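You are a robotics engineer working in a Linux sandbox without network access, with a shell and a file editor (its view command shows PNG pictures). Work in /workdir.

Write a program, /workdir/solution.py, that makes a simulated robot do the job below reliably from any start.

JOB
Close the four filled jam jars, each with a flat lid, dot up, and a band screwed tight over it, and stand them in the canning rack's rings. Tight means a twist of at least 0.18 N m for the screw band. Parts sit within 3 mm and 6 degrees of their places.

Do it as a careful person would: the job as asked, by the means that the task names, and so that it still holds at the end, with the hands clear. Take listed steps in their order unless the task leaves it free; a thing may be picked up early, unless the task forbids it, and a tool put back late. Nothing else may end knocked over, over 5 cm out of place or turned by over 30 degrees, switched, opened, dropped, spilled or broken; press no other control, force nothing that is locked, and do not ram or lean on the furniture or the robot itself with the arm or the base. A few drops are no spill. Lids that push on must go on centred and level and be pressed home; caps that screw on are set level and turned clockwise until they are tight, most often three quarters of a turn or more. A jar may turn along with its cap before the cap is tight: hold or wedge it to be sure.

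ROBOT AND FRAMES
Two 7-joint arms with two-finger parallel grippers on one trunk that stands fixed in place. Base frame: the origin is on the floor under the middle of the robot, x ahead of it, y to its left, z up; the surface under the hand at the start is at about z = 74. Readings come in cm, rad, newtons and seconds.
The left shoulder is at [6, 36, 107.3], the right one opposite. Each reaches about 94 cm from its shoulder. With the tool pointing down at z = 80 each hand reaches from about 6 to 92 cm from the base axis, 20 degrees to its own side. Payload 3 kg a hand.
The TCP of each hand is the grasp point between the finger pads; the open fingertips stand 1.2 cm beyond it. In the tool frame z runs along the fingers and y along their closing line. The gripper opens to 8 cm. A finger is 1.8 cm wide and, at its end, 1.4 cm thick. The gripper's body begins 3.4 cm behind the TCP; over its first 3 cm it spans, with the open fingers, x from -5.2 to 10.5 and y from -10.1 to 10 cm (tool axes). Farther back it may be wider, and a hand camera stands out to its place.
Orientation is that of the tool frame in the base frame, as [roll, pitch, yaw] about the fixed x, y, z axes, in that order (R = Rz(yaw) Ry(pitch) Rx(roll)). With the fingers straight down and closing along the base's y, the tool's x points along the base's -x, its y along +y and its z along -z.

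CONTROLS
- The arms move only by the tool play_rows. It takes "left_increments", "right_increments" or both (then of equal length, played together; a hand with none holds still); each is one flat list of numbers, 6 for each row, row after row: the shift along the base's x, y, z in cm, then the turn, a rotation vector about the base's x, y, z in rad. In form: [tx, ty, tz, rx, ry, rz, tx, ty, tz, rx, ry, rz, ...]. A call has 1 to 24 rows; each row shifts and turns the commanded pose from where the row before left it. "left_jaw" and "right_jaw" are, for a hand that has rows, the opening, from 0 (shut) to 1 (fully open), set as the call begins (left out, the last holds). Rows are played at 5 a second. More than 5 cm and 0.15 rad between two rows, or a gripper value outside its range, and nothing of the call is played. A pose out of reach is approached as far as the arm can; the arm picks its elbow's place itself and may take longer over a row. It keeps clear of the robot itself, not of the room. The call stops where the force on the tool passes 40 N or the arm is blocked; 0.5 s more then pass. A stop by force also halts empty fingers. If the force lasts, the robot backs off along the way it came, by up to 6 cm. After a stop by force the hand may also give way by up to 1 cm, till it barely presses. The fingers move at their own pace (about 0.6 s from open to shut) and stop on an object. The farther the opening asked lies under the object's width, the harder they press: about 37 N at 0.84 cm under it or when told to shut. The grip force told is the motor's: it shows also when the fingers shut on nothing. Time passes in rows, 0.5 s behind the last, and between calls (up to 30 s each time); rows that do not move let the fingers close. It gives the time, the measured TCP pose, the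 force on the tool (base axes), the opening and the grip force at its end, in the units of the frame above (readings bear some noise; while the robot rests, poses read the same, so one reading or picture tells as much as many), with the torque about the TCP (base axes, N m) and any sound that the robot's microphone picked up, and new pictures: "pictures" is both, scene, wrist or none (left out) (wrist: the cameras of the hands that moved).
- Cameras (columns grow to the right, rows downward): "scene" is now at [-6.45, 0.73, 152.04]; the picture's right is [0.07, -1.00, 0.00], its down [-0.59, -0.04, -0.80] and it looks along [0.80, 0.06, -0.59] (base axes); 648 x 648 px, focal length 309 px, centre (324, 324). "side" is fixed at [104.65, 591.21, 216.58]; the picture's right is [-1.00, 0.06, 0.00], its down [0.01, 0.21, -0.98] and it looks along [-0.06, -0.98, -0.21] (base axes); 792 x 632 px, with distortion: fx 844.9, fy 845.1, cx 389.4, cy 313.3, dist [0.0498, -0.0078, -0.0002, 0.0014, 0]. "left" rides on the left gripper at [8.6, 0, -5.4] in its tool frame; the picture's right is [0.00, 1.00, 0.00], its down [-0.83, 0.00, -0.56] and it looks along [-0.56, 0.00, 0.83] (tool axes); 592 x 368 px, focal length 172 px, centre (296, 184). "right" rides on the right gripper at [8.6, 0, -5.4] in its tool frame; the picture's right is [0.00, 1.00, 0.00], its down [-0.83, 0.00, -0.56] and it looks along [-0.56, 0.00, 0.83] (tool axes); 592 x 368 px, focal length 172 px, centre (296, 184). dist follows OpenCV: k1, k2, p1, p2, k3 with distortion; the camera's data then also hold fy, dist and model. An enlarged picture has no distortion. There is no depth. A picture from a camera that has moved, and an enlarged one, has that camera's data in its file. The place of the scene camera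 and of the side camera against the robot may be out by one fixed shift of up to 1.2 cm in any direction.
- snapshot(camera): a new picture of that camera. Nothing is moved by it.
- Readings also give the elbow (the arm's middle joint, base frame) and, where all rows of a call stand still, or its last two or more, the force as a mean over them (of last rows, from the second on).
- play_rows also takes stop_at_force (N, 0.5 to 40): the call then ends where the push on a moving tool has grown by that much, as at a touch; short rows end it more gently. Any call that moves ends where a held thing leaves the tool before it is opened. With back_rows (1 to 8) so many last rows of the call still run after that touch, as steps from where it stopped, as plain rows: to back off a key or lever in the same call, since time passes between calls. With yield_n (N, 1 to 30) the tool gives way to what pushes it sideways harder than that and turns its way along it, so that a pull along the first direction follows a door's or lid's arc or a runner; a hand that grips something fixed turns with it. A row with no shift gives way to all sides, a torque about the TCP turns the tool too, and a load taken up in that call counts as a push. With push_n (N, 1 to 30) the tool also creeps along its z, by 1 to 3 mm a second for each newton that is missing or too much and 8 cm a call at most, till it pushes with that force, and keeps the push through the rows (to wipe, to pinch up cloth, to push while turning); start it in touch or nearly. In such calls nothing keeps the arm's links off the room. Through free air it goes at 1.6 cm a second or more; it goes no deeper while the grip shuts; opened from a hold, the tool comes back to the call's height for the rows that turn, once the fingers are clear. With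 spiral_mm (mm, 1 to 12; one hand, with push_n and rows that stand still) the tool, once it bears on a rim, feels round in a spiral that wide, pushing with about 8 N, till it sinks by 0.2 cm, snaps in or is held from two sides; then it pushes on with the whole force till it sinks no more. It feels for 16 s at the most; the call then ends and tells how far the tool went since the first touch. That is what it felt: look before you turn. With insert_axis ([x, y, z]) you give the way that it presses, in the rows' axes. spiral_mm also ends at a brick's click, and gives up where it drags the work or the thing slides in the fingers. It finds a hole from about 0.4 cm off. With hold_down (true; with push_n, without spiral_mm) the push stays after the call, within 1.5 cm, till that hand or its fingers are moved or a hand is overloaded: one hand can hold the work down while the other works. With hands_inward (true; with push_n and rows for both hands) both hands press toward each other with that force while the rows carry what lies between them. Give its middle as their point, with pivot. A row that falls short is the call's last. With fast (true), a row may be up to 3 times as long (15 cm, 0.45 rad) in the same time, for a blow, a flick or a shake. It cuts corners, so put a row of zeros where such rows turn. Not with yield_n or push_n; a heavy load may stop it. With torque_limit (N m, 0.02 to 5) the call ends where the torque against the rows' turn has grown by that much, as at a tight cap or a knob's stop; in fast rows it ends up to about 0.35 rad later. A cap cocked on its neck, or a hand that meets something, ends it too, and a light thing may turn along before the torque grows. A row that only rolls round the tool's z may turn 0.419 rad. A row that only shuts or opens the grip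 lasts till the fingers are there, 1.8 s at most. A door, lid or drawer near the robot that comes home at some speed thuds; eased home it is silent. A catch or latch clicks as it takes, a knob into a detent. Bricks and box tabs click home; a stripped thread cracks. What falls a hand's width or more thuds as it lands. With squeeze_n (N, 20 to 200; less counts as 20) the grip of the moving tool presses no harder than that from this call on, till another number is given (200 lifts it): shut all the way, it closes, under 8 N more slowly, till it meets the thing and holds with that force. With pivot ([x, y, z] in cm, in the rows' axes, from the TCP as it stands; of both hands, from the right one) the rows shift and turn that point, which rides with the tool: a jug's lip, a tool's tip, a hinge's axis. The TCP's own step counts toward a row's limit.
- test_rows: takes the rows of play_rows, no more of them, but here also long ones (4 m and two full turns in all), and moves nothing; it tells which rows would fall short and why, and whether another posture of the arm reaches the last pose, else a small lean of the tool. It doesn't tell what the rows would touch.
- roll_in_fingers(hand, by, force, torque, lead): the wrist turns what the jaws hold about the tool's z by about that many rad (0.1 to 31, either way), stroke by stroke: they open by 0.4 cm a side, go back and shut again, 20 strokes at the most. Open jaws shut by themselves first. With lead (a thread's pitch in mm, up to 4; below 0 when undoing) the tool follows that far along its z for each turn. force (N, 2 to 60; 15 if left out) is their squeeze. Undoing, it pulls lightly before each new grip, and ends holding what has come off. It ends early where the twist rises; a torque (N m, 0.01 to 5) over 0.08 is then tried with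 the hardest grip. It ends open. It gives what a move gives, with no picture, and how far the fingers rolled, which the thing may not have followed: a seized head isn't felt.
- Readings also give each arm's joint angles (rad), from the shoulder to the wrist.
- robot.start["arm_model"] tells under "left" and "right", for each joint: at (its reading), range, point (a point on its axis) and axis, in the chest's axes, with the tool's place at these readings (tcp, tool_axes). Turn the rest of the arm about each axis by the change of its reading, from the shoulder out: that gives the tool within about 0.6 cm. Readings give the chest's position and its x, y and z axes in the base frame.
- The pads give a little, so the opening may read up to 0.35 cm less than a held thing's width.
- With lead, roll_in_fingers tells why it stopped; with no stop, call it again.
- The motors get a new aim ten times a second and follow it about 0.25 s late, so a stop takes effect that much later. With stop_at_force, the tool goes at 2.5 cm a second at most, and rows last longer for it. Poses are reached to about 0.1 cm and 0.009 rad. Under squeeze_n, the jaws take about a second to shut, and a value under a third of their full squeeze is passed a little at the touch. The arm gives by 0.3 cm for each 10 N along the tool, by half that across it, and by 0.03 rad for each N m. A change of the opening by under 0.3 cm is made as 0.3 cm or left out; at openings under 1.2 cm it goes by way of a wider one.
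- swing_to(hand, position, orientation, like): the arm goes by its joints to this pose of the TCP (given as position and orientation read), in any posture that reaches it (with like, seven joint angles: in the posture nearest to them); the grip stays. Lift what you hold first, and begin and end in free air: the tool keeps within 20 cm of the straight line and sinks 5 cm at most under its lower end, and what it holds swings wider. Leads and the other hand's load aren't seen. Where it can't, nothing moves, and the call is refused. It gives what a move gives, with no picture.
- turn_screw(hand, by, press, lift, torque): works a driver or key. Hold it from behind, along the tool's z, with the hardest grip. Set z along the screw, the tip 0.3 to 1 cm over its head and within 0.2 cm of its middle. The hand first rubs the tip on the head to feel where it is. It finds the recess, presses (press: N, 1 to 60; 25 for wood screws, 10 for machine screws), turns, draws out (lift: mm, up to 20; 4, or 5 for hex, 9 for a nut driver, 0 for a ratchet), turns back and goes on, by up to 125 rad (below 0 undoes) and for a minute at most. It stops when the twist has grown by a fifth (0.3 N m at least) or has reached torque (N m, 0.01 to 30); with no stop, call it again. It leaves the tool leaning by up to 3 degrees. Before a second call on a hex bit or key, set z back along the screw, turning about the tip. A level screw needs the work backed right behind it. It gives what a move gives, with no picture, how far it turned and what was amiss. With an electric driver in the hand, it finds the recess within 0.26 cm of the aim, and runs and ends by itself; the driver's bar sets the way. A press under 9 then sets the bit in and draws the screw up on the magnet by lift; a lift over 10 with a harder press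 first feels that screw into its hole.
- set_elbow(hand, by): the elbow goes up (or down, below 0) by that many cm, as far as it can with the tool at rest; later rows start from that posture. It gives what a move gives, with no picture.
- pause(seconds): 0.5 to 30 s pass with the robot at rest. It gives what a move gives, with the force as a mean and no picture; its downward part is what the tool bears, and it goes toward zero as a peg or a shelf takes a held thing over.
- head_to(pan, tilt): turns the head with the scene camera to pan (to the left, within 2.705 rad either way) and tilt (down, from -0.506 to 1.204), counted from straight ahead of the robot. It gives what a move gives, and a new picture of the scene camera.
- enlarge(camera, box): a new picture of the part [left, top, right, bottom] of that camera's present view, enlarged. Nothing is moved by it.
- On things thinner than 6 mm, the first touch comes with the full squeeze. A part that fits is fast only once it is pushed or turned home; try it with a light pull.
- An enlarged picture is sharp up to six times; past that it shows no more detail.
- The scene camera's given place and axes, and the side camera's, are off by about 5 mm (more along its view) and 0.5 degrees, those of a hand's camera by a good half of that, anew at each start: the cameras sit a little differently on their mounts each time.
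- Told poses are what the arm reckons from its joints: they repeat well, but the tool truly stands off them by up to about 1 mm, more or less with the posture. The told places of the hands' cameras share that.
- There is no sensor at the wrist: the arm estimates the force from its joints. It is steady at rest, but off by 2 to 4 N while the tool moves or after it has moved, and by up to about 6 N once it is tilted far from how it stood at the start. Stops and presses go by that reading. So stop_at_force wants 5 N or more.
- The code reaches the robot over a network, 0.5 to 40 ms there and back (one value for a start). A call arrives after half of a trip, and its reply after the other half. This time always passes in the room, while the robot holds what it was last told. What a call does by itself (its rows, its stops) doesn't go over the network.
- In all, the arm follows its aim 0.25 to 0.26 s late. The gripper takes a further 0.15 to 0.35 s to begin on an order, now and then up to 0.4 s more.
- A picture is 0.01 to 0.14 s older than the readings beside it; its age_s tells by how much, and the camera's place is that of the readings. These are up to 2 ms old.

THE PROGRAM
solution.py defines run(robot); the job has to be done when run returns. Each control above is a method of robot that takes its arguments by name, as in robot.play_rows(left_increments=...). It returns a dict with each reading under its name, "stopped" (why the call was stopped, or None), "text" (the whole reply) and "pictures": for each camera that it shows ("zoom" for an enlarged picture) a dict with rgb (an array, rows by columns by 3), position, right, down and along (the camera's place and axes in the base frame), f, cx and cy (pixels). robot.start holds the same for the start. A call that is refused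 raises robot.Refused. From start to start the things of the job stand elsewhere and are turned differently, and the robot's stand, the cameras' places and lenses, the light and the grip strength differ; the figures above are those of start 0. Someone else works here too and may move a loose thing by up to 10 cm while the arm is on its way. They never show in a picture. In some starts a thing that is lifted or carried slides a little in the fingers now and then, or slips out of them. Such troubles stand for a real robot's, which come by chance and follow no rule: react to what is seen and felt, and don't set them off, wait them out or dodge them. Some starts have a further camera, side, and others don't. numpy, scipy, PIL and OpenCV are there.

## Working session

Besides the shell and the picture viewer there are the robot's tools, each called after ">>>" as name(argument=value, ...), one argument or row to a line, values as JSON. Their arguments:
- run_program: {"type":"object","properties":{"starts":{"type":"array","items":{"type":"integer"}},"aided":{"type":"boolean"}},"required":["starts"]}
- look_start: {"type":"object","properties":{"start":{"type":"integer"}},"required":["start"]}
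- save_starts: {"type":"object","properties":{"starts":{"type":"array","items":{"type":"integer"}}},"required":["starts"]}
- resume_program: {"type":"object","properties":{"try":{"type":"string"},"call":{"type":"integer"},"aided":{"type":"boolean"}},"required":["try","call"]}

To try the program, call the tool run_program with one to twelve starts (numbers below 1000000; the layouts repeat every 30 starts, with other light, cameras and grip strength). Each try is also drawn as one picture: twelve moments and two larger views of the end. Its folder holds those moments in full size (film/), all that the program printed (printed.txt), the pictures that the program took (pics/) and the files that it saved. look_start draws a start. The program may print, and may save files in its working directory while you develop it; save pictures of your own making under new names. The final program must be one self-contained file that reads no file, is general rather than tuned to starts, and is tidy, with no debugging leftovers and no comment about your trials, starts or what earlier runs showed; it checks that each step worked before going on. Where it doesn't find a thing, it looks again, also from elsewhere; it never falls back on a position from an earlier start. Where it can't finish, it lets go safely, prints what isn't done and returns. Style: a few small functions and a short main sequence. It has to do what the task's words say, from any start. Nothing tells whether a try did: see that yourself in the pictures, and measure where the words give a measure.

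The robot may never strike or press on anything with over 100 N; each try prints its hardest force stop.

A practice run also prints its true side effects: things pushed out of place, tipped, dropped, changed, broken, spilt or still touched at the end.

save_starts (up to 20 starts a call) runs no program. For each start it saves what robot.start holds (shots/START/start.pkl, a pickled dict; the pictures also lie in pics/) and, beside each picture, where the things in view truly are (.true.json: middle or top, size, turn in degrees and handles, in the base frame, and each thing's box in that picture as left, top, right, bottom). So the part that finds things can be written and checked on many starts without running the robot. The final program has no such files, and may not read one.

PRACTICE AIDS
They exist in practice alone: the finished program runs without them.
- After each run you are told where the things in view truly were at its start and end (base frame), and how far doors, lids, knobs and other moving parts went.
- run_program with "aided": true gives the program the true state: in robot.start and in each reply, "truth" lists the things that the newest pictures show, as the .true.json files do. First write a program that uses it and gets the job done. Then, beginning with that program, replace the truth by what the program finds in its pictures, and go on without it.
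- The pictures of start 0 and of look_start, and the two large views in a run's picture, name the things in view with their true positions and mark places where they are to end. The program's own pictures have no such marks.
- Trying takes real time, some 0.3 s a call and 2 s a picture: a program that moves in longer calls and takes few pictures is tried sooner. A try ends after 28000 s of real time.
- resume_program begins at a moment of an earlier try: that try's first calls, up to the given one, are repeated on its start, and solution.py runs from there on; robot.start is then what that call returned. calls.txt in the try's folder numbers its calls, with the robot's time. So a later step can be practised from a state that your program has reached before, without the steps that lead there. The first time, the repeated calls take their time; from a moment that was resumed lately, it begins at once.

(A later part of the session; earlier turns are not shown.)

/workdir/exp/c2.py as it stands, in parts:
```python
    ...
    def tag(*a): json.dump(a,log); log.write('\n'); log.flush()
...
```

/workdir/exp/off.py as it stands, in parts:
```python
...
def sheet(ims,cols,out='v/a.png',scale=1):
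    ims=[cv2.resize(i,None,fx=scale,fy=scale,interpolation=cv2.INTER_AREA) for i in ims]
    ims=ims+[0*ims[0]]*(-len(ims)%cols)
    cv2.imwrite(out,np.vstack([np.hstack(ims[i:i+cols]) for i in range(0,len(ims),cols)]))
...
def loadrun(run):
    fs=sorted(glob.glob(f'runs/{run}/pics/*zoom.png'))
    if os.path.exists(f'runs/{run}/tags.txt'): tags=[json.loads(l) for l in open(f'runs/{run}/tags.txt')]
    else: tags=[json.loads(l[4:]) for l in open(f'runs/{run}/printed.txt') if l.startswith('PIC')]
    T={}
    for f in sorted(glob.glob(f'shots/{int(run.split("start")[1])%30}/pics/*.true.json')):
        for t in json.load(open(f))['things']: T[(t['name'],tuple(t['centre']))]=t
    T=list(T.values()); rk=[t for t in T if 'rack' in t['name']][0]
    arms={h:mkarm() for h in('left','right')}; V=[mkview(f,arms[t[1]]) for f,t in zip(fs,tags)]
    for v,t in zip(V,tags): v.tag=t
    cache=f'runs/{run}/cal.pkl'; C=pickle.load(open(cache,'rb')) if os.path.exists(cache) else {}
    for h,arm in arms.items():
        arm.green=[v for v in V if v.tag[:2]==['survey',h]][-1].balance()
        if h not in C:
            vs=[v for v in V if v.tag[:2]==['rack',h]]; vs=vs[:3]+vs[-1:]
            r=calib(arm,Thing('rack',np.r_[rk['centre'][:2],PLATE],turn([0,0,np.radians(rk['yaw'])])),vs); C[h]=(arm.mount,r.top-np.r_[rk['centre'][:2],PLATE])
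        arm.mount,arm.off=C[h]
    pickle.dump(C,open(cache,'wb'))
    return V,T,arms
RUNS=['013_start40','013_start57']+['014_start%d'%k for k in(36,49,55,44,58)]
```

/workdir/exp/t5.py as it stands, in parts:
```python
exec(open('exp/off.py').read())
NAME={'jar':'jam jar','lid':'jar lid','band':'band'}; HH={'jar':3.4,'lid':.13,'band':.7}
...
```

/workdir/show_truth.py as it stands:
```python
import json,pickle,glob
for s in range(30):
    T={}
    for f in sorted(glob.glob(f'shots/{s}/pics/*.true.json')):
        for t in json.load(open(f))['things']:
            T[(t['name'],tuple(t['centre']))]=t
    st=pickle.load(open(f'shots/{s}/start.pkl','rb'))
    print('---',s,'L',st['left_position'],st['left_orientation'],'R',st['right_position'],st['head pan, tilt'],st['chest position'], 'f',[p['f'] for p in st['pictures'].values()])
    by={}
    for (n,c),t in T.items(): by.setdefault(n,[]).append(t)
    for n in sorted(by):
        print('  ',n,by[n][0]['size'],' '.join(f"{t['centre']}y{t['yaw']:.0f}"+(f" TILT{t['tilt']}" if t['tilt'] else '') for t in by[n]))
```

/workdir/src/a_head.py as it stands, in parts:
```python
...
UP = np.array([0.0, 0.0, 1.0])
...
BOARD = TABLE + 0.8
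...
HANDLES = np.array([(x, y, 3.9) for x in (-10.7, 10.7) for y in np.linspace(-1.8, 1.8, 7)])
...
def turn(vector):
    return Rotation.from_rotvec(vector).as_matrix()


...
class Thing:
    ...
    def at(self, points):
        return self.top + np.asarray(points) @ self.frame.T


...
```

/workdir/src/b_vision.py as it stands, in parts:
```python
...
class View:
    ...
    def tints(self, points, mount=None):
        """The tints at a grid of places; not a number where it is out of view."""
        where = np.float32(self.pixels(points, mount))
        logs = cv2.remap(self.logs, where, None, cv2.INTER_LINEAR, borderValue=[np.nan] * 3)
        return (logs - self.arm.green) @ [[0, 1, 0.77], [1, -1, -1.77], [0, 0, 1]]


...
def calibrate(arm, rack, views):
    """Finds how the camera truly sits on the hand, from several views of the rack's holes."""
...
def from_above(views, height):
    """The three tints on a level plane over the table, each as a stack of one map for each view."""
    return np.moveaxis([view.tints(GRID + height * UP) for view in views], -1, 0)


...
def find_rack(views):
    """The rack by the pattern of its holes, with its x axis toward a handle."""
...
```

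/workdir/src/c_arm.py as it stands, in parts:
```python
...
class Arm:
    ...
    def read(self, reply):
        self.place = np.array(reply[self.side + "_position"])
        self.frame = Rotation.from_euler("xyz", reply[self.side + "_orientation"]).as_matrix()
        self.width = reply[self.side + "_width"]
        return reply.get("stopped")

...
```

```bash
cd /workdir && python3 show_truth.py | head -40; ls runs; ls runs/014_start58 runs/014_start58/pics | head -60
```

```text
--- 0 L [55.39, 28.39, 103.05] [3.142, 0.0, 3.141] R [56.73, -18.68, 104.15] [0.073, 0.637] [0.02, -0.0, 107.29] f [308.6, 171.5, 171.5, 844.9]
   canning board [72.0, 26.5, 0.8] [72.6, 11.8, 74.4]y-90
   canning rack [21.8, 19.6, 4.8] [74.8, 11.8, 77.2]y-90
   filled jam jar [5.4, 5.4, 6.8] [73.9, 29.5, 78.2]y-146 [84.0, 31.0, 78.2]y-153 [59.7, 25.9, 78.2]y-46 [69.7, 41.9, 78.2]y116
   flat jar lid [4.7, 4.7, 0.5] [81.5, -4.7, 76.7]y-90 [81.5, -12.7, 76.7]y-90 [73.5, -4.7, 76.7]y-90 [73.5, -12.7, 76.7]y-90
   lid stand [12.6, 12.6, 1.6] [77.5, -8.7, 75.6]y-90
   screw band [5.4, 5.4, 1.4] [83.0, -21.3, 75.5]y-28 [60.3, 8.3, 75.5]y166 [59.0, -5.0, 75.5]y13 TILT17 [64.0, -23.5, 75.5]y-118
--- 1 L [50.53, 22.32, 104.92] [3.142, 0.0, 3.142] R [52.53, -22.03, 103.55] [0.01, 0.681] [-0.0, 0.0, 107.3] f [331.3, 171.5, 171.5, 844.9]
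   canning board [72.0, 26.5, 0.8] [73.3, 1.7, 74.4]y-90
   canning rack [21.8, 19.6, 4.8] [75.5, 1.7, 77.2]y-90
   filled jam jar [5.4, 5.4, 6.8] [82.2, 19.4, 78.2]y-84 [80.2, 28.8, 78.2]y-95 [65.0, 16.6, 78.2]y-1 [70.8, 26.4, 78.2]y-102
   flat jar lid [4.7, 4.7, 0.5] [82.3, -14.7, 76.7]y-90 [82.4, -22.7, 76.7]y-90 [74.3, -14.8, 76.7]y-90 [74.4, -22.8, 76.7]y-90
   lid stand [12.6, 12.6, 1.6] [78.3, -18.7, 75.6]y-90
   screw band [5.4, 5.4, 1.4] [87.2, -34.6, 75.2]y92 TILT10 [59.2, -32.3, 75.3]y23 TILT12 [68.9, -31.3, 75.5]y-38 [63.8, -13.9, 75.5]y85
--- 2 L [55.14, 17.83, 105.89] [-3.141, -0.002, 3.141] R [59.42, -33.65, 101.94] [-0.03, 0.56] [-0.0, 0.0, 107.29] f [257.3, 171.5, 171.5]
   canning board [72.0, 26.5, 0.8] [72.1, 1.0, 74.4]y-89
   canning rack [21.8, 19.6, 4.8] [74.3, 1.0, 77.2]y-89
   filled jam jar [5.4, 5.4, 6.8] [83.8, 19.7, 78.2]y-146 [59.3, 25.7, 78.2]y-101 [72.7, 18.9, 78.2]y30 [70.1, 31.9, 78.2]y-86
   flat jar lid [4.7, 4.7, 0.5] [81.3, -15.4, 76.7]y-89 [81.4, -23.4, 76.7]y-89 [73.3, -15.5, 76.7]y-89 [73.4, -23.5, 76.7]y-89
   lid stand [12.6, 12.6, 1.6] [77.3, -19.4, 75.6]y-89
   screw band [5.4, 5.4, 1.4] [86.0, -34.9, 75.2]y61 TILT10 [63.8, -14.1, 75.5]y-89 [66.1, -23.1, 75.5]y-50 [59.2, -1.9, 75.5]y60
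--- 3 L [54.1, 11.46, 102.1] [-3.141, 0.0, -3.142] R [52.96, -35.28, 108.14] [-0.08, 0.686] [0.0, -0.0, 107.29] f [283.3, 171.5, 171.5]
   canning board [72.0, 26.5, 0.8] [73.0, 2.0, 74.4]y-90
   canning rack [21.8, 19.6, 4.8] [75.2, 2.0, 77.2]y-90
   filled jam jar [5.4, 5.4, 6.8] [58.0, 25.5, 77.8]y102 TILT15 [86.2, 28.9, 78.2]y-81 [79.1, 19.0, 78.2]y27 [70.7, 34.0, 78.2]y-100
   flat jar lid [4.7, 4.7, 0.5] [82.0, -14.5, 76.7]y-90 [82.0, -22.5, 76.7]y-90 [74.0, -14.5, 76.7]y-90 [74.0, -22.5, 76.7]y-90
   lid stand [12.6, 12.6, 1.6] [78.0, -18.5, 75.6]y-90
   screw band [5.4, 5.4, 1.4] [84.5, -32.8, 75.4]y-159 TILT16 [60.5, -8.7, 75.5]y-23 [64.5, -21.8, 75.5]y-90 [65.1, -30.0, 75.5]y94
--- 4 L [52.48, 22.57, 99.97] [3.141, 0.0, -3.142] R [48.29, -29.41, 105.77] [0.073, 0.73] [0.0, -0.0, 107.32] f [261.6, 171.5, 171.5]
   canning board [72.0, 26.5, 0.8] [73.0, 7.0, 74.4]y-90
   canning rack [21.8, 19.6, 4.8] [75.2, 7.0, 77.2]y-90
   filled jam jar [5.4, 5.4, 6.8] [60.2, 2.1, 78.2]y-151 [60.4, 29.1, 78.2]y108 [83.1, 24.7, 78.2]y14 [69.1, 40.6, 78.2]y-120
   flat jar lid [4.7, 4.7, 0.5] [82.0, -9.5, 76.7]y-90 [82.0, -17.5, 76.7]y-90 [74.0, -9.5, 76.7]y-90 [74.0, -17.5, 76.7]y-90
   screw band [5.4, 5.4, 1.4] [80.0, -26.8, 75.5]y17 [64.5, -8.0, 75.5]y-90 [60.0, -19.2, 75.5]y157 [60.8, -29.8, 75.2]y-54 TILT11
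--- 5 L [48.23, 5.54, 100.6] [3.141, -0.002, 3.142] R [49.56, -37.64, 108.53] [-0.185, 0.702] [0.01, -0.01, 107.31] f [304.6, 171.5, 171.5, 347.9]
   canning board [72.0, 26.5, 0.8] [73.1, -7.3, 74.4]y-89
   canning rack [21.8, 19.6, 4.8] [75.3, -7.3, 77.2]y-89
   filled jam jar [5.4, 5.4, 6.8] [79.4, 16.3, 78.2]y7 [60.2, 2.9, 78.2]y72 [62.8, 18.1, 78.2]y9 [71.0, 25.6, 78.2]y38
   flat jar lid [4.7, 4.7, 0.5] [82.3, -23.7, 76.7]y-89 [82.5, -31.7, 76.7]y-89 [74.3, -23.8, 76.7]y-89 [74.5, -31.8, 76.7]y-89
   screw band [5.4, 5.4, 1.4] [83.8, -40.4, 75.5]y34 [59.3, -21.3, 75.3]y-148 TILT14 [59.8, -30.6, 75.4]y163 TILT16 [61.5, -43.9, 75.2]y-55 TILT11
003_start10
004_start0
005_start26
006_start26
007_start26
008_start26
009_start26
010_start26
011_start26
012_start26
013_start40
013_start57
014_start36
014_start44
014_start49
014_start55
014_start58
runs/014_start58:
cal.pkl
calls.txt
film
film.png
pics
printed.txt
solution.py
tags.txt
truth.json

runs/014_start58/pics:
000_left.json
000_left.png
000_right.json
000_right.png
000_scene.json
000_scene.png
000_side.json
000_side.png
009_zoom.json
009_zoom.png
013_zoom.json
013_zoom.png
015_zoom.json
015_zoom.png
017_zoom.json
017_zoom.png
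020_zoom.json
020_zoom.png
022_zoom.json
022_zoom.png
025_zoom.json
025_zoom.png
029_zoom.json
029_zoom.png
034_zoom.json
034_zoom.png
039_zoom.json
039_zoom.png
045_zoom.json
045_zoom.png
052_zoom.json
052_zoom.png
056_zoom.json
056_zoom.png
058_zoom.json
058_zoom.png
060_zoom.json
060_zoom.png
063_zoom.json
063_zoom.png
065_zoom.json
065_zoom.png
068_zoom.json
068_zoom.pngTraceback (most recent call last):
  File "/workdir/show_truth.py", line 12, in <module>
    print('  ',n,by[n][0]['size'],' '.join(f"{t['centre']}y{t['yaw']:.0f}"+(f" TILT{t['tilt']}" if t['tilt'] else '') for t in by[n]))
    ~~~~~^^^^^^^^^^^^^^^^^^^^^^^^^^^^^^^^^^^^^^^^^^^^^^^^^^^^^^^^^^^^^^^^^^^^^^^^^^^^^^^^^^^^^^^^^^^^^^^^^^^^^^^^^^^^^^^^^^^^^^^^^^^^^
BrokenPipeError: [Errno 32] Broken pipe
```

```bash
cd /workdir && time python3 exp/t5.py
```

```text
014_start36 rack 0.41 [-0.062  0.178] 90.0 -90.0 0.6
   [-0.09  0.11 -0.02  0.23 -0.03 -0.04] [-0.098  0.102] 0.13
   [ 0.04 -0.29  0.54 -0.13  0.22 -0.14] [0.023 0.103] 0.23
   lid 0.34 e0.2 t1/0 | 0.33 e0.2 t1/0 | 0.33 e0.2 t0/0 | MISSED [87.0, -4.5, 76.7] 2.2
   band 0.45 e0.3 t12/0 | 0.43 e0.4 t13/0 | 0.39 e0.2 t23/17 | 0.38 e0.3 t17/0 | FALSE 0.35 [ 95. -59.  75.] | FALSE 0.34 [ 97. -56.  75.] 1.5
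   jar 0.63 e0.2 t3/0 | 0.61 e0.3 t5/0 | 0.58 e0.2 t1/0 | FALSE 0.38 [54. 38. 71.] | 0.30 e0.4 t89/90 ax-1.0@59 9.6
014_start49 rack 0.66 [ 0.075 -0.001] 1.0 1.0 0.5
   [-0.14 -0.02 -0.02 -0.31  0.16  0.16] [0.065 0.   ] 0.19
   [ 0.23 -0.07 -0.18  0.15  0.17 -0.13] [ 0.082 -0.082] 0.21
   lid 0.35 e0.1 t1/0 | 0.35 e0.1 t0/0 | 0.34 e0.1 t1/0 | MISSED [81.8, -4.4, 76.7] 1.5
   band FALSE 0.50 [ 91. -58.  78.] | 0.48 e0.5 t6/0 | 0.44 e0.4 t12/0 | 0.43 e0.5 t14/16 | 0.38 e0.3 t8/0 2.1
   jar 0.65 e0.2 t4/0 | 0.63 e0.3 t3/0 | 0.61 e0.2 t1/0 | 0.45 e0.3 t92/90 ax+1.0@91 | FALSE 0.33 [ 86. -57.  77.] | FALSE 0.27 [88. 56. 76.] | FALSE 0.24 [92. 67. 74.] | FALSE 0.23 [90. 64. 78.] 8.5
014_start55 rack 0.5 [-0.231 -0.066] 92.0 -88.0 0.6
   [ 0.02 -0.3  -0.1   0.11  0.25  0.39] [-0.036 -0.032] 0.2
   [ 0.08 -0.2  -0.36 -0.24 -0.08 -0.2 ] [-0.074 -0.084] 0.2
   lid 0.33 e0.3 t2/0 | 0.32 e0.3 t2/0 | 0.32 e0.3 t2/0 | 0.32 e0.3 t1/0 1.6
   band FALSE 0.55 [ 90. -62.  79.] | 0.50 e0.3 t15/12 | 0.44 e0.4 t17/14 | 0.43 e0.3 t16/0 | 0.43 e0.3 t13/0 | FALSE 0.36 [ 77. -62.  75.] | FALSE 0.33 [ 95. -62.  75.] 1.5
   jar 0.61 e0.2 t2/0 | 0.54 e0.2 t2/0 | 0.53 e0.1 t5/0 | 0.38 e0.2 t90/90 ax-1.0@54 | FALSE 0.28 [92. 55. 76.] | FALSE 0.18 [92. 45. 77.] 11.7
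014_start44 rack 0.52 [0.012 0.248] 0.0 -90.0 0.5
   [-0.05  0.2  -0.98 -0.01  0.44  0.47] [-0.08   0.034] 0.33
   [ 0.05  0.12  0.21 -0.16 -0.42 -0.22] [ 0.008 -0.075] 0.27
   lid 0.39 e0.2 t1/0 | 0.39 e0.2 t1/0 | 0.38 e0.2 t1/0 | 0.38 e0.2 t2/0 2.6
   band FALSE 0.52 [ 89. -59.  80.] | 0.51 e0.3 t9/0 | 0.45 e0.4 t11/13 | 0.45 e0.2 t9/0 | 0.43 e0.1 t11/0 | FALSE 0.40 [ 77. -59.  76.] 2.6
   jar 0.61 e0.1 t3/0 | 0.58 e0.1 t1/0 | 0.51 e0.3 t16/15 | 0.49 e0.2 t19/16 | FALSE 0.30 [92. 61. 76.] | FALSE 0.27 [88. 52. 77.] | FALSE 0.22 [91. 50. 74.] 12.8
014_start58 rack 0.66 [-0.036  0.215] 90.0 -90.0 0.6
   [-0.09  0.18 -0.43 -0.16  0.97  0.21] [-0.101 -0.026] 0.51
   [ 0.24  0.08 -0.05  0.03 -0.3  -0.05] [ 0.014 -0.042] 0.16
   lid 0.25 e0.5 t3/0 | 0.25 e0.4 t2/0 | MISSED [74.0, -14.5, 76.7] | MISSED [74.0, -22.5, 76.7] 2.2
   band 0.45 e0.1 t14/0 | FALSE 0.41 [ 90. -61.  80.] | 0.39 e0.3 t17/0 | FALSE 0.37 [ 91. -63.  75.] | 0.37 e0.5 t5/11 | 0.35 e0.4 t19/0 | FALSE 0.34 [ 95. -62.  75.] | FALSE 0.33 [ 80. -63.  75.] 2.2
   jar 0.55 e0.2 t4/0 | 0.53 e0.2 t1/0 | 0.42 e0.3 t89/90 ax+1.0@91 | 0.29 e0.2 t87/90 ax-1.0@55 | FALSE 0.24 [92. 56. 76.] | FALSE 0.22 [88. 46. 77.] | FALSE 0.14 [96. 45. 75.] 13.9
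real	1m37.348s
user	1m37.982s
sys	0m1.026s
```

View /workdir/v/a.png

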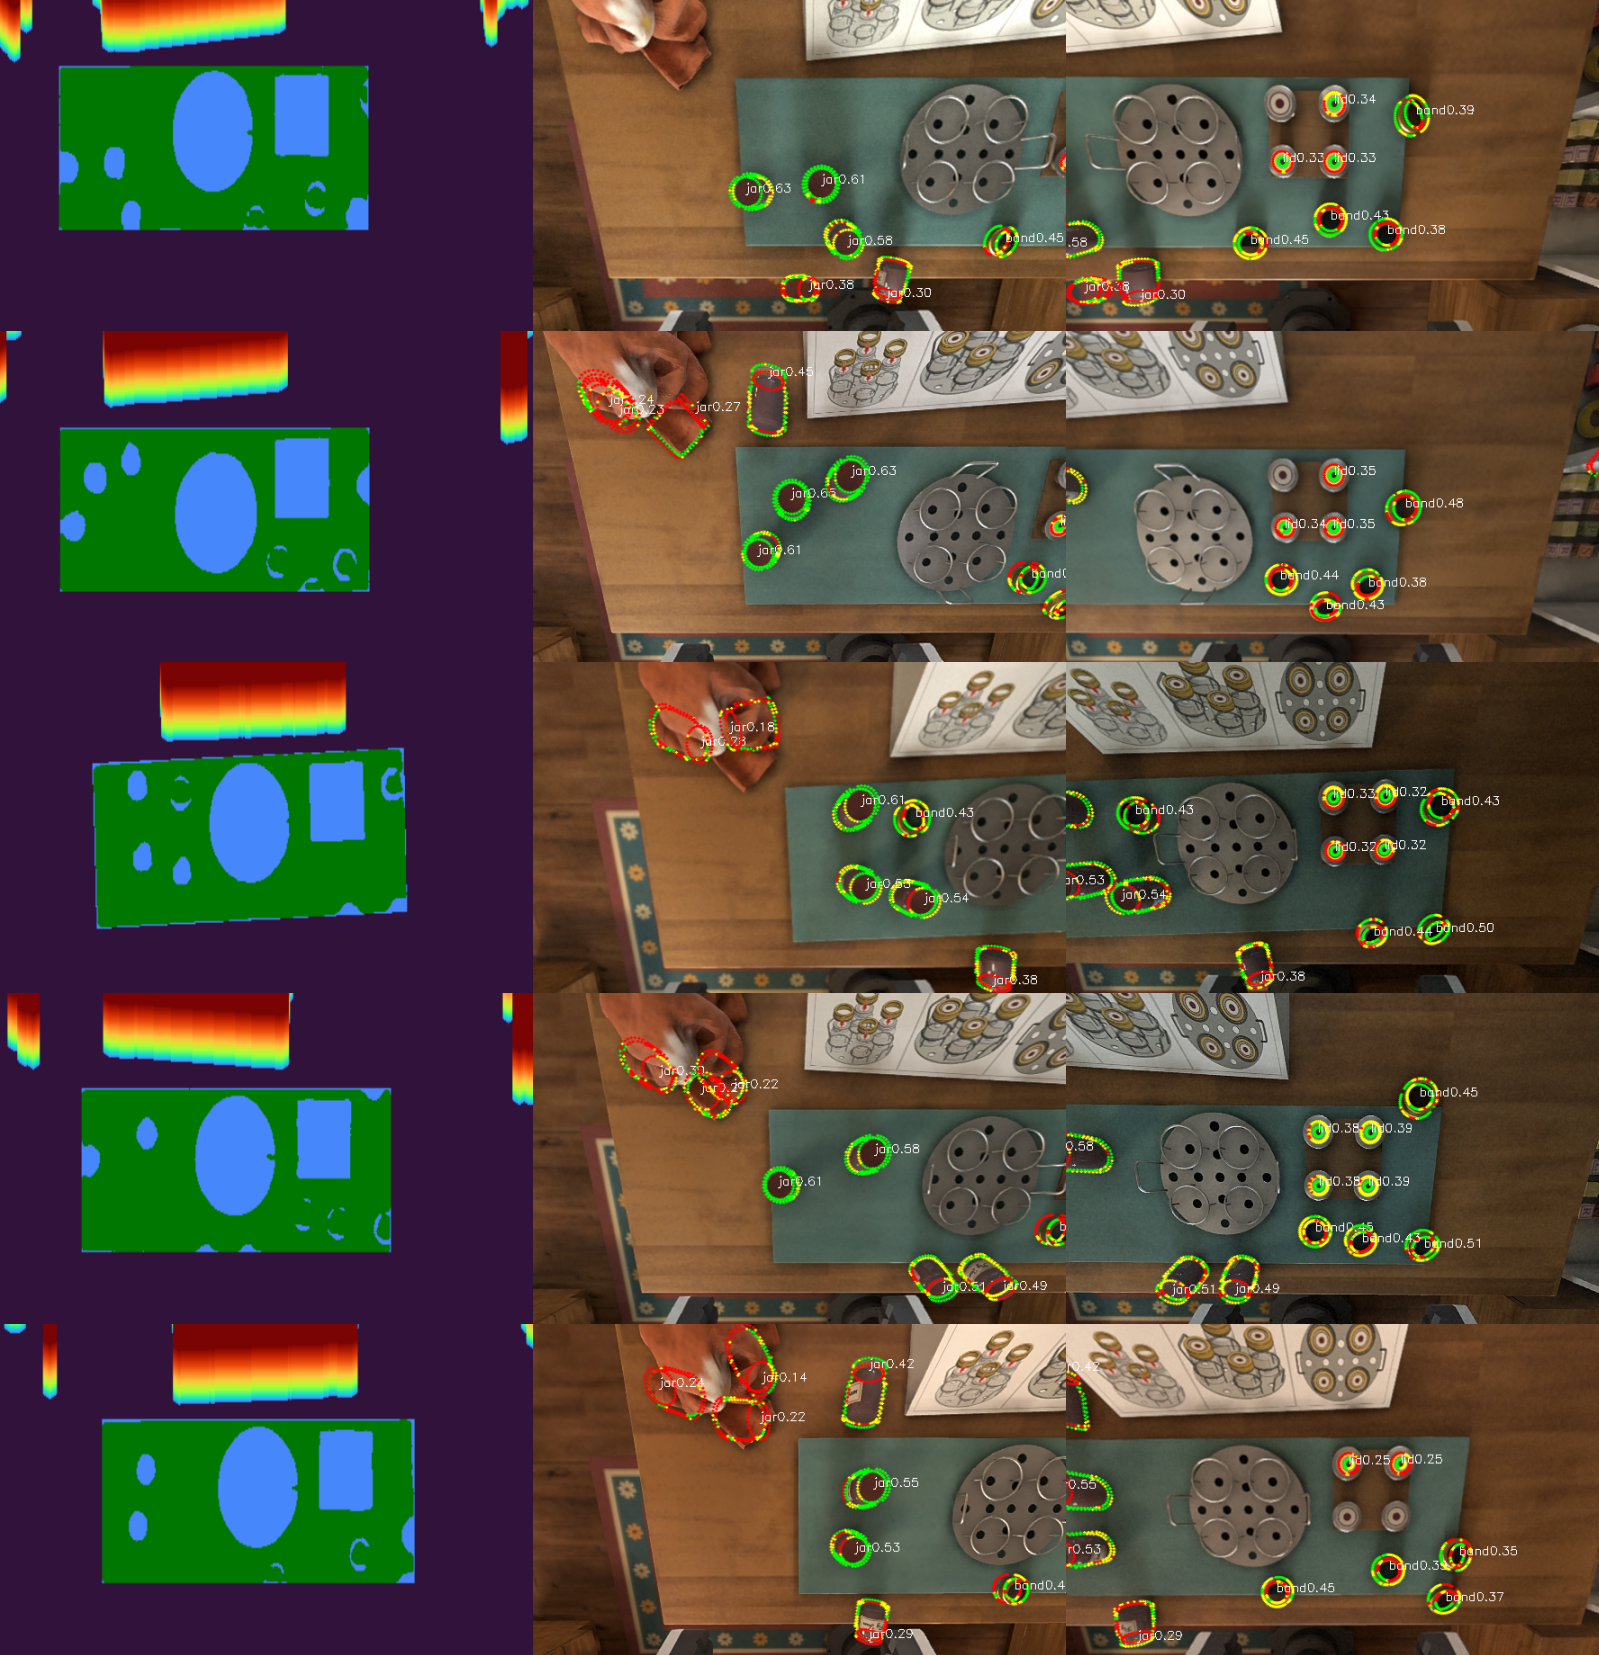

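```bash
cd /workdir && cat > exp/t6.py <<'E'
exec(open('exp/off.py').read())
ims=[]
for run in RUNS[2:]:
    V,T,arms=loadrun(run); vs=[v for v in V if v.tag[0]=='survey']
    for a,h in zip(arms.values(),arms):
        a.mount=np.zeros(6)
    r=find_rack(vs)
    for h,a in arms.items(): calibrate(a,r,[v for v in V if v.tag[:2]==['rack',h]])
    pickle.dump({h:(a.mount,np.zeros(3)) for h,a in arms.items()},open(f'runs/{run}/cal.pkl','wb'))
    r=find_rack(vs); print(run,np.degrees(np.arctan2(r.frame[1,0],r.frame[0,0])).round(),[t['yaw'] for t in T if 'rack' in t['name']])
    for k in range(2):
        rr=replace(r,frame=r.frame@turn(k*np.pi/2*UP))
        for sc in (.9,.95,1,1.05,1.1):
            t=np.array([v.tints(rr.at(np.array([HANDLES*[sc,1,1]]))) for v in vs])
            print('  ',k,sc,np.nanmean(t,(0,1,2)),end='')
        print()
    l,red,p=from_above(vs,BOARD+2)
    row=[]
    for m in (np.nanmedian(l,0)*.5+.5,np.nanmedian(red,0)*.8,np.nanmedian(p,0)+.3):
        row.append(cv2.cvtColor(np.uint8(np.clip(np.nan_to_num(m),0,1)*255)[::-1,::-1].copy(),cv2.COLOR_GRAY2BGR))
    ims+=row
sheet(ims,3)
E
python3 exp/t6.py 2>&1 | grep -v Warn
```

```text
  for m in (np.nanmedian(l,0)*.5+.5,np.nanmedian(red,0)*.8,np.nanmedian(p,0)+.3):
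014_start36 90.0 [-90.0]
   0 0.9 [-0.094  0.117  0.082]   0 0.95 [-0.025  0.194  0.127]   0 1 [0.112 0.255 0.186]   0 1.05 [-0.15  0.17  0.07]   0 1.1 [-0.183  0.124  0.041]
   1 0.9 [-0.006  0.288  0.1  ]   1 0.95 [0.021 0.276 0.092]   1 1 [0.079 0.271 0.093]   1 1.05 [0.101 0.262 0.09 ]   1 1.1 [0.09  0.241 0.075]
014_start49 1.0 [1.0]
   0 0.9 [-0.101  0.144  0.083]   0 0.95 [-0.017  0.179  0.131]   0 1 [0.343 0.259 0.212]   0 1.05 [-0.132  0.27   0.066]   0 1.1 [-0.099  0.288  0.036]
   1 0.9 [-0.012  0.157  0.088]   1 0.95 [0.034 0.161 0.092]   1 1 [0.04  0.193 0.1  ]   1 1.05 [0.021 0.181 0.095]   1 1.1 [-0.067  0.125  0.065]
014_start55 92.0 [-88.0]
   0 0.9 [0.05  0.202 0.113]   0 0.95 [0.091 0.221 0.146]   0 1 [0.131 0.271 0.183]   0 1.05 [-0.165  0.166  0.05 ]   0 1.1 [-0.119  0.152  0.036]
   1 0.9 [0.101 0.165 0.083]   1 0.95 [0.077 0.264 0.077]   1 1 [0.102 0.264 0.067]   1 1.05 [0.098 0.244 0.049]   1 1.1 [0.078 0.234 0.031]
014_start44 90.0 [-90.0]
   0 0.9 [-0.001  0.186  0.117]   0 0.95 [0.017 0.23  0.147]   0 1 [0.156 0.258 0.189]   0 1.05 [-0.108  0.144  0.08 ]   0 1.1 [-0.092  0.127  0.062]
   1 0.9 [-0.146  0.209  0.082]   1 0.95 [-0.074  0.302  0.085]   1 1 [-0.028  0.286  0.089]   1 1.05 [-0.056  0.258  0.066]   1 1.1 [-0.083  0.239  0.055]
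014_start58 90.0 [-90.0]
   0 0.9 [-0.084  0.201  0.131]   0 0.95 [-0.044  0.205  0.143]   0 1 [-0.061  0.252  0.158]   0 1.05 [-0.207  0.15   0.069]   0 1.1 [-0.154  0.125  0.055]
   1 0.9 [-0.096  0.146  0.085]   1 0.95 [-0.127  0.263  0.081]   1 1 [-0.141  0.256  0.075]   1 1.05 [-0.156  0.26   0.029]   1 1.1 [-0.161  0.255 -0.002]
```

View /workdir/v/a.png

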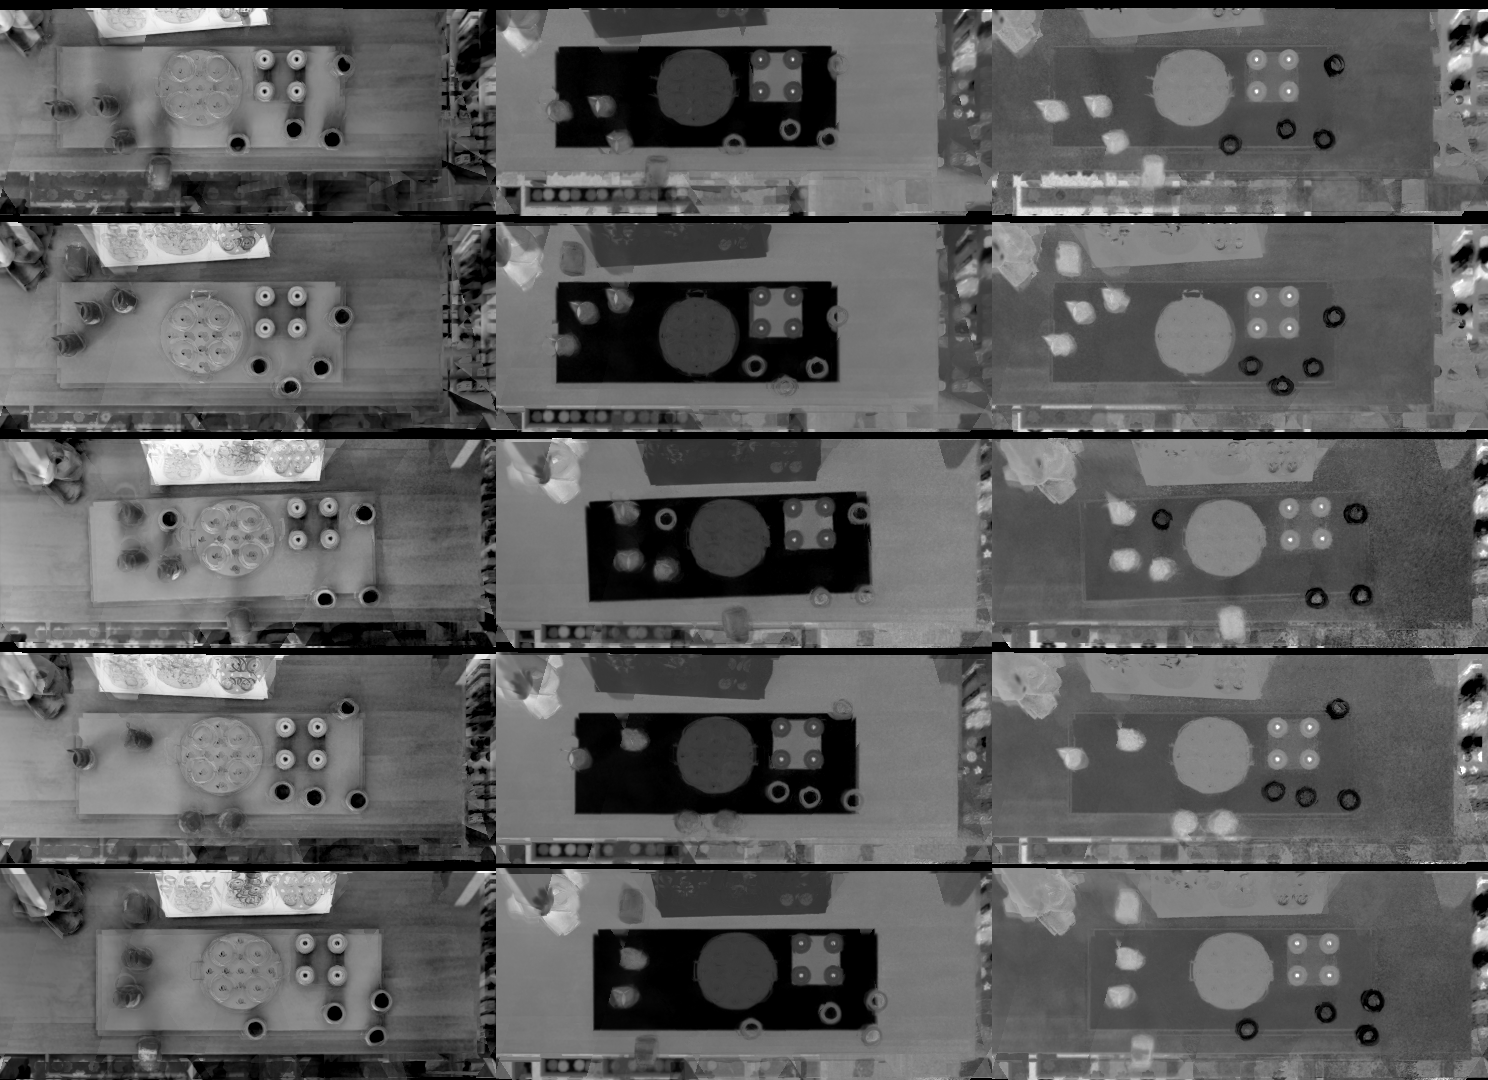

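```bash
cd /workdir && cat runs/012_start26/solution.py | tail -90; cat runs/012_start26/printed.txt | cut -c1-220 | tail -50
```

```text
import numpy as np, cv2, pickle, json
from scipy.spatial.transform import Rotation as Rot
np.set_printoptions(precision=3,suppress=True,linewidth=200)
DOWN=np.diag([-1.,1,-1])
def rz(a): return Rot.from_rotvec([0,0,a]).as_matrix()
def ry(a): return Rot.from_rotvec([0,a,0]).as_matrix()
def ori(yaw=0,lean=0): # lean>0: camera side goes up
    return rz(np.radians(yaw))@DOWN@ry(np.radians(lean))
class W:
    def __init__(s,robot):
        s.r=robot; s.st=dict(robot.start); s.truth=robot.start.get('truth')
    def call(s,name,**k):
        r=getattr(s.r,name)(**k)
        s.st.update({a:b for a,b in r.items() if a!='pictures'}); s.last=r
        if r.get('truth'): s.truth=r['truth']
        if r.get('stopped'): print('  STOP',name,r['stopped'])
        return r
    def pos(s,h): return np.array(s.st[h+'_position'])
    def R(s,h): return Rot.from_euler('xyz',s.st[h+'_orientation']).as_matrix()
    def go(s,h,p=None,R=None,jaw=None,step=4,turn=0.14,n=None,tail=0,**k):
        d=np.zeros(3) if p is None else np.array(p,float)-s.pos(h)
        w=np.zeros(3) if R is None else Rot.from_matrix(R@s.R(h).T).as_rotvec()
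        return s.by(h,d,w,jaw,step,turn,n,tail,**k)
    def by(s,h,d,w=(0,0,0),jaw=None,step=4,turn=0.14,n=None,tail=0,**k):
        d=np.array(d,float);w=np.array(w,float)
        n=n or max(1,int(np.ceil(max(np.linalg.norm(d)/step,np.linalg.norm(w)/turn))))
        rows=[np.r_[d,w]/n]*n+[np.zeros(6)]*tail
        for i in range(0,len(rows),24):
            a={h+'_increments':[float(x) for x in np.ravel(rows[i:i+24])]}
            if jaw is not None: a[h+'_jaw']=jaw
            r=s.call('play_rows',**a,**k)
            if r['stopped']: break
        return r
    def show(s,h,tag=''):
        t=s.st
        print(tag,h,'t',t['time'],'p',t[h+'_position'],'o',t[h+'_orientation'],'F',t[h+'_contact_force'],'T',t[h+'_ft_torque'],'w',t[h+'_width'],'g',t[h+'_gripper_force'])
    def extra(s):
        keys=('time','left_','right_','chest','head pan')
        print('   |',' / '.join(l for l in s.last['text'].split('\n') if not l.startswith(keys)))
    def things(s,name): return [t for t in s.truth if name in t['name']]
    def near(s,p,r=6):
        print('   truth:','; '.join(f"{t['name']} {t['centre']} y{t['yaw']} t{t['tilt']} z{t['foot_top_z']}" for t in s.truth if np.linalg.norm(np.array(t['centre'][:2])-np.array(p[:2]))<r))
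    def zoom(s,cam,P,rad):
        if cam=='scene': c=s.r.start['pictures']['scene']
        else:
            R=s.R(cam); c=dict(position=s.pos(cam)+R@[8.6,0,-5.4],right=R@[0,1,0],down=R@[-.827,0,-.5624],along=R@[-.5624,0,.827],f=171.5,cx=296,cy=184)
        d=np.array(P)-c['position']; z=d@c['along']; u=c['cx']+c['f']*(d@c['right'])/z; v=c['cy']+c['f']*(d@c['down'])/z; h=c['f']*rad/z
        Wd,Hd=(648,648) if cam=='scene' else (592,368)
        box=[int(max(0,u-h)),int(max(0,v-h)),int(min(Wd,u+h)),int(min(Hd,v+h))]
        return s.call('enlarge',camera=cam,box=box)['pictures']['zoom']
    def cam_at(s,h,C,R,**k):
        p=np.array(C,float)-R@[8.6,0,-5.4]
        s.go(h,p,R,tail=1,**k)
def run(robot):
    w=W(robot); L,Rr='left','right'
    T={n:[np.array(t['centre']) for t in w.things(n)] for n in ('rack','jam jar','jar lid','band')}
    rack=T['rack'][0]-[0,0,2.2]
    def look(h,P,yaw,lean,dist,rad,off=(0,0)):
        R=ori(yaw,lean); C=np.array(P)+[off[0],off[1],dist]
        w.cam_at(h,C,R); w.zoom(h,P,rad); print(h,P,yaw,lean,dist,w.pos(h),w.st[h+'_joint angles'])
    w.go(Rr,[55,-40,104],ori(0))
    w.go(L,[60,25,104],ori(0))
    # rack from many sides
    for yaw,lean,off,d in ((0,0,(-12,0),22),(0,15,(-12,8),26),(-45,10,(-10,10),22),(-90,10,(-6,12),24),(-135,20,(-2,6),22),(-180,25,(0,0),22),(-180,40,(4,3),20),(-180,25,(-6,-6),20),(-180,25,(-2,10),25),(-90,-20,(-10,24),20),(-45,-30,(-22,22),18)):
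        look(L,rack,yaw,lean,d,11,off)
    j=min(T['jam jar'],key=lambda c:c[0])
    w.go(L,[58,25,100],ori(0))
    for yaw,lean,off,d in ((0,10,(0,0),15),(0,0,(-8,0),15),(0,-20,(-14,0),11),(-45,-35,(-14,12),9),(-90,0,(0,8),16),(-135,10,(3,3),18),(-180,25,(0,0),19),(-180,0,(8,0),17)):
        w.go(L,w.pos(L)*[1,1,0]+[0,0,95]); 
        look(L,j,yaw,lean,d,5,off)
    w.go(L,[55,35,104],ori(-90)); w.go(L,[55,40,104],ori(0))
    for name,P,rad in (('lid',min(T['jar lid'],key=lambda c:c[0]+c[1]),3),('band',min(T['band'],key=lambda c:c[0]),3.5)):
        w.go(Rr,[58,-25,98],ori(0))
        for yaw,lean,off,d in ((0,10,(0,0),15),(0,0,(-8,0),13),(0,-25,(-15,0),9),(45,0,(-6,-6),13),(90,0,(0,-8),14),(135,10,(3,-3),16),(180,25,(0,0),17),(180,0,(8,0),13)):
            look(Rr,P,yaw,lean,d,rad,off)
        w.go(Rr,[58,-25,98],ori(90))
    # hand shape from the head
    w.go(Rr,[58,-25,104],ori(0)); 
    w.call('head_to',pan=0.0,tilt=0.6); sc=w.last['pictures']['scene']
    def hz():
        d=w.pos(Rr)-w.R(Rr)[:,2]*9-sc['position']; z=d@sc['along']; u=sc['cx']+sc['f']*(d@sc['right'])/z; v=sc['cy']+sc['f']*(d@sc['down'])/z; h=sc['f']*17/z
        w.call('enlarge',camera='scene',box=[int(u-h),int(v-h),int(u+h),int(v+h)]); print('HAND',json.dumps([w.pos(Rr).tolist(),w.R(Rr).tolist()]))
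    Z=np.array([0,.97,-.26]); 
    for yaw,lean in ((90,-60),(90,0),(180,40),(90,40)):
        w.go(Rr,[60,0,100],ori(yaw,lean),tail=1); hz()
left [75.3  2.  75. ] 0 0 22 [71.9   1.96 91.53] [0.386, 0.775, 0.127, 1.319, -0.101, 1.052, 0.525]
left [75.3  2.  75. ] 0 15 26 [70.27  9.99 93.61] [0.257, 0.754, 0.15, 1.267, -0.005, 1.368, 0.382]
left [75.3  2.  75. ] -45 10 22 [70.56  6.68 90.21] [0.286, 0.796, 0.223, 1.304, -0.236, 1.23, -0.23]
left [75.3  2.  75. ] -90 10 24 [69.42  6.49 92.21] [0.222, 0.693, 0.325, 1.461, -0.398, 1.131, -0.888]
left [75.3  2.  75. ] -135 20 22 [68.79  3.6  88.93] [0.257, 0.693, 0.344, 1.597, -0.721, 0.92, -1.384]
left [75.3  2.  75. ] -180 25 22 [69.86  1.97 88.44] [0.126, 0.686, 0.415, 1.733, -0.944, 0.532, -1.962]
left [75.3  2.  75. ] -180 40 20 [76.15  5.03 85.29] [0.262, 0.81, 0.143, 1.581, -1.328, 0.314, -1.609]
left [75.3  2.  75. ] -180 25 20 [63.77 -4.04 86.57] [0.276, 0.667, 0.374, 1.791, -1.004, 0.536, -1.772]
left [75.3  2.  75. ] -180 25 25 [67.78 12.04 91.5 ] [-0.051, 0.466, 0.415, 2.012, -0.873, 0.4, -2.091]
left [75.3  2.  75. ] -90 -20 20 [65.32 16.03 92.94] [-0.333, 0.45, 0.632, 1.993, 0.131, 0.696, -1.429]
left [75.3  2.  75. ] -45 -30 18 [60.46 16.82 92.58] [-0.347, 0.265, 0.721, 2.384, 0.571, 0.105, -1.03]
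left [61.2 24.  78.2] 0 10 15 [68.68 24.07 86.36] [-0.03, 0.628, 0.243, 1.707, -0.129, 0.997, 0.26]
left [61.2 24.  78.2] 0 0 15 [61.8  23.99 87.83] [-0.035, 0.36, 0.246, 2.145, -0.138, 0.653, 0.3]
left [61.2 24.  78.2] 0 -20 11 [57.13 24.01 87.08] [0.166, 0.236, -0.009, 2.487, -0.614, 0.094, 0.768]
left [61.2 24.  78.2] -45 -35 9 [54.33 28.86 87.7 ] [-1.159, 0.545, 1.332, 2.602, 0.939, -0.138, -1.747]
left [61.2 24.  78.2] -90 0 16 [61.2  23.31 88.86] [-1.871, -0.653, 2.053, 2.108, 0.792, 0.869, -1.869]
left [61.2 24.  78.2] -135 10 18 [58.87 21.59 89.33] [-1.742, -0.532, 2.061, 2.265, 0.55, 0.602, -2.416]
left [61.2 24.  78.2] -180 25 19 [55.73 23.99 88.7 ] [-2.128, -0.236, 2.477, 2.599, 0.38, -0.054, -3.133]
left [61.2 24.  78.2] -180 0 17 [60.6  23.95 89.8 ] [-2.053, -0.44, 2.26, 2.166, 0.504, 0.745, -3.271]
right [ 74.3 -22.5  76.7] 0 10 15 [ 81.69 -22.51  84.91] [0.143, 1.232, 0.068, 0.634, -0.033, 1.445, 0.178]
right [ 74.3 -22.5  76.7] 0 0 13 [ 74.98 -22.48  84.32] [0.14, 0.75, 0.063, 1.559, -0.052, 0.834, 0.223]
right [ 74.3 -22.5  76.7] 0 -25 9 [ 69.38 -22.44  84.45] [0.36, 0.55, -0.169, 2.117, -0.237, 0.061, 0.469]
right [ 74.3 -22.5  76.7] 45 0 13 [ 74.31 -22.56  84.34] [-0.035, 0.754, 0.274, 1.588, -0.244, 0.836, -0.456]
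right [ 74.3 -22.5  76.7] 90 0 14 [ 74.39 -21.78  85.24] [-0.133, 0.771, 0.41, 1.574, -0.372, 0.876, -1.154]
right [ 74.3 -22.5  76.7] 135 10 16 [ 71.93 -20.19  85.9 ] [-0.152, 0.684, 0.463, 1.745, -0.639, 0.766, -1.689]
right [ 74.3 -22.5  76.7] 180 25 17 [ 68.85 -22.44  85.2 ] [-0.255, 0.576, 0.405, 2.039, -1.14, 0.26, -2.033]
right [ 74.3 -22.5  76.7] 180 0 13 [ 73.64 -22.52  84.3 ] [-0.346, 0.852, 0.661, 1.6, -0.623, 0.909, -2.602]
right [ 61.4 -21.3  75.5] 0 10 15 [ 68.99 -21.33  83.76] [-0.169, 0.745, 0.457, 1.653, -0.319, 1.004, 0.401]
right [ 61.4 -21.3  75.5] 0 0 13 [ 62.1  -21.27  83.  ] [-0.197, 0.524, 0.445, 2.093, -0.384, 0.606, 0.518]
right [ 61.4 -21.3  75.5] 0 -25 9 [ 56.38 -21.29  83.2 ] [0.475, 0.393, -0.344, 2.346, -1.433, -0.052, 1.627]
right [ 61.4 -21.3  75.5] 45 0 13 [ 61.51 -21.25  83.15] [-0.367, 0.559, 0.614, 2.105, -0.536, 0.634, -0.164]
right [ 61.4 -21.3  75.5] 90 0 14 [ 61.42 -20.72  84.17] [-0.487, 0.595, 0.754, 2.094, -0.642, 0.693, -0.878]
right [ 61.4 -21.3  75.5] 135 10 16 [ 59.04 -18.93  84.68] [-0.485, 0.543, 0.808, 2.183, -0.927, 0.686, -1.358]
right [ 61.4 -21.3  75.5] 180 25 17 [ 55.87 -21.47  83.99] [-0.538, 0.436, 0.695, 2.365, -1.653, 0.298, -1.504]
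right [ 61.4 -21.3  75.5] 180 0 13 [ 60.81 -21.28  83.09] [-0.628, 0.696, 0.89, 2.098, -0.819, 0.745, -2.34]
HAND [[60.02, 0.03, 99.92], [[0.0008953574525936425, -0.9999949924307137, 0.0030353662924169633], [-0.4984374180097395, 0.0021851599232949465, 0.8669229293333369], [-0.8669252209174771, -0.0022891460431089805, -0.4984329
HAND [[60.02, 0.01, 100.02], [[-0.005203608091629515, -0.9999800822168301, -0.003571782811148171], [-0.9999784610421174, 0.0051892457880788265, 0.004018604233938326], [-0.003999989333341866, 0.003592617120177415, -0.9999
HAND [[59.97, 0.08, 100.0], [[0.7622557745139988, 0.0006745679122323202, 0.6472755820963703], [0.0022867741838686647, -0.999996022705059, -0.0016508294564826645], [0.6472718940938924, 0.0027385273769282596, -0.7622542853
HAND [[59.92, -0.06, 99.97], [[0.0029084694145481774, -0.9999635101012223, 0.008032388916569544], [-0.7661235713593264, -0.007390537834542986, -0.6426508020364923], [0.6426867154479664, -0.004284672281351376, -0.76611711
```

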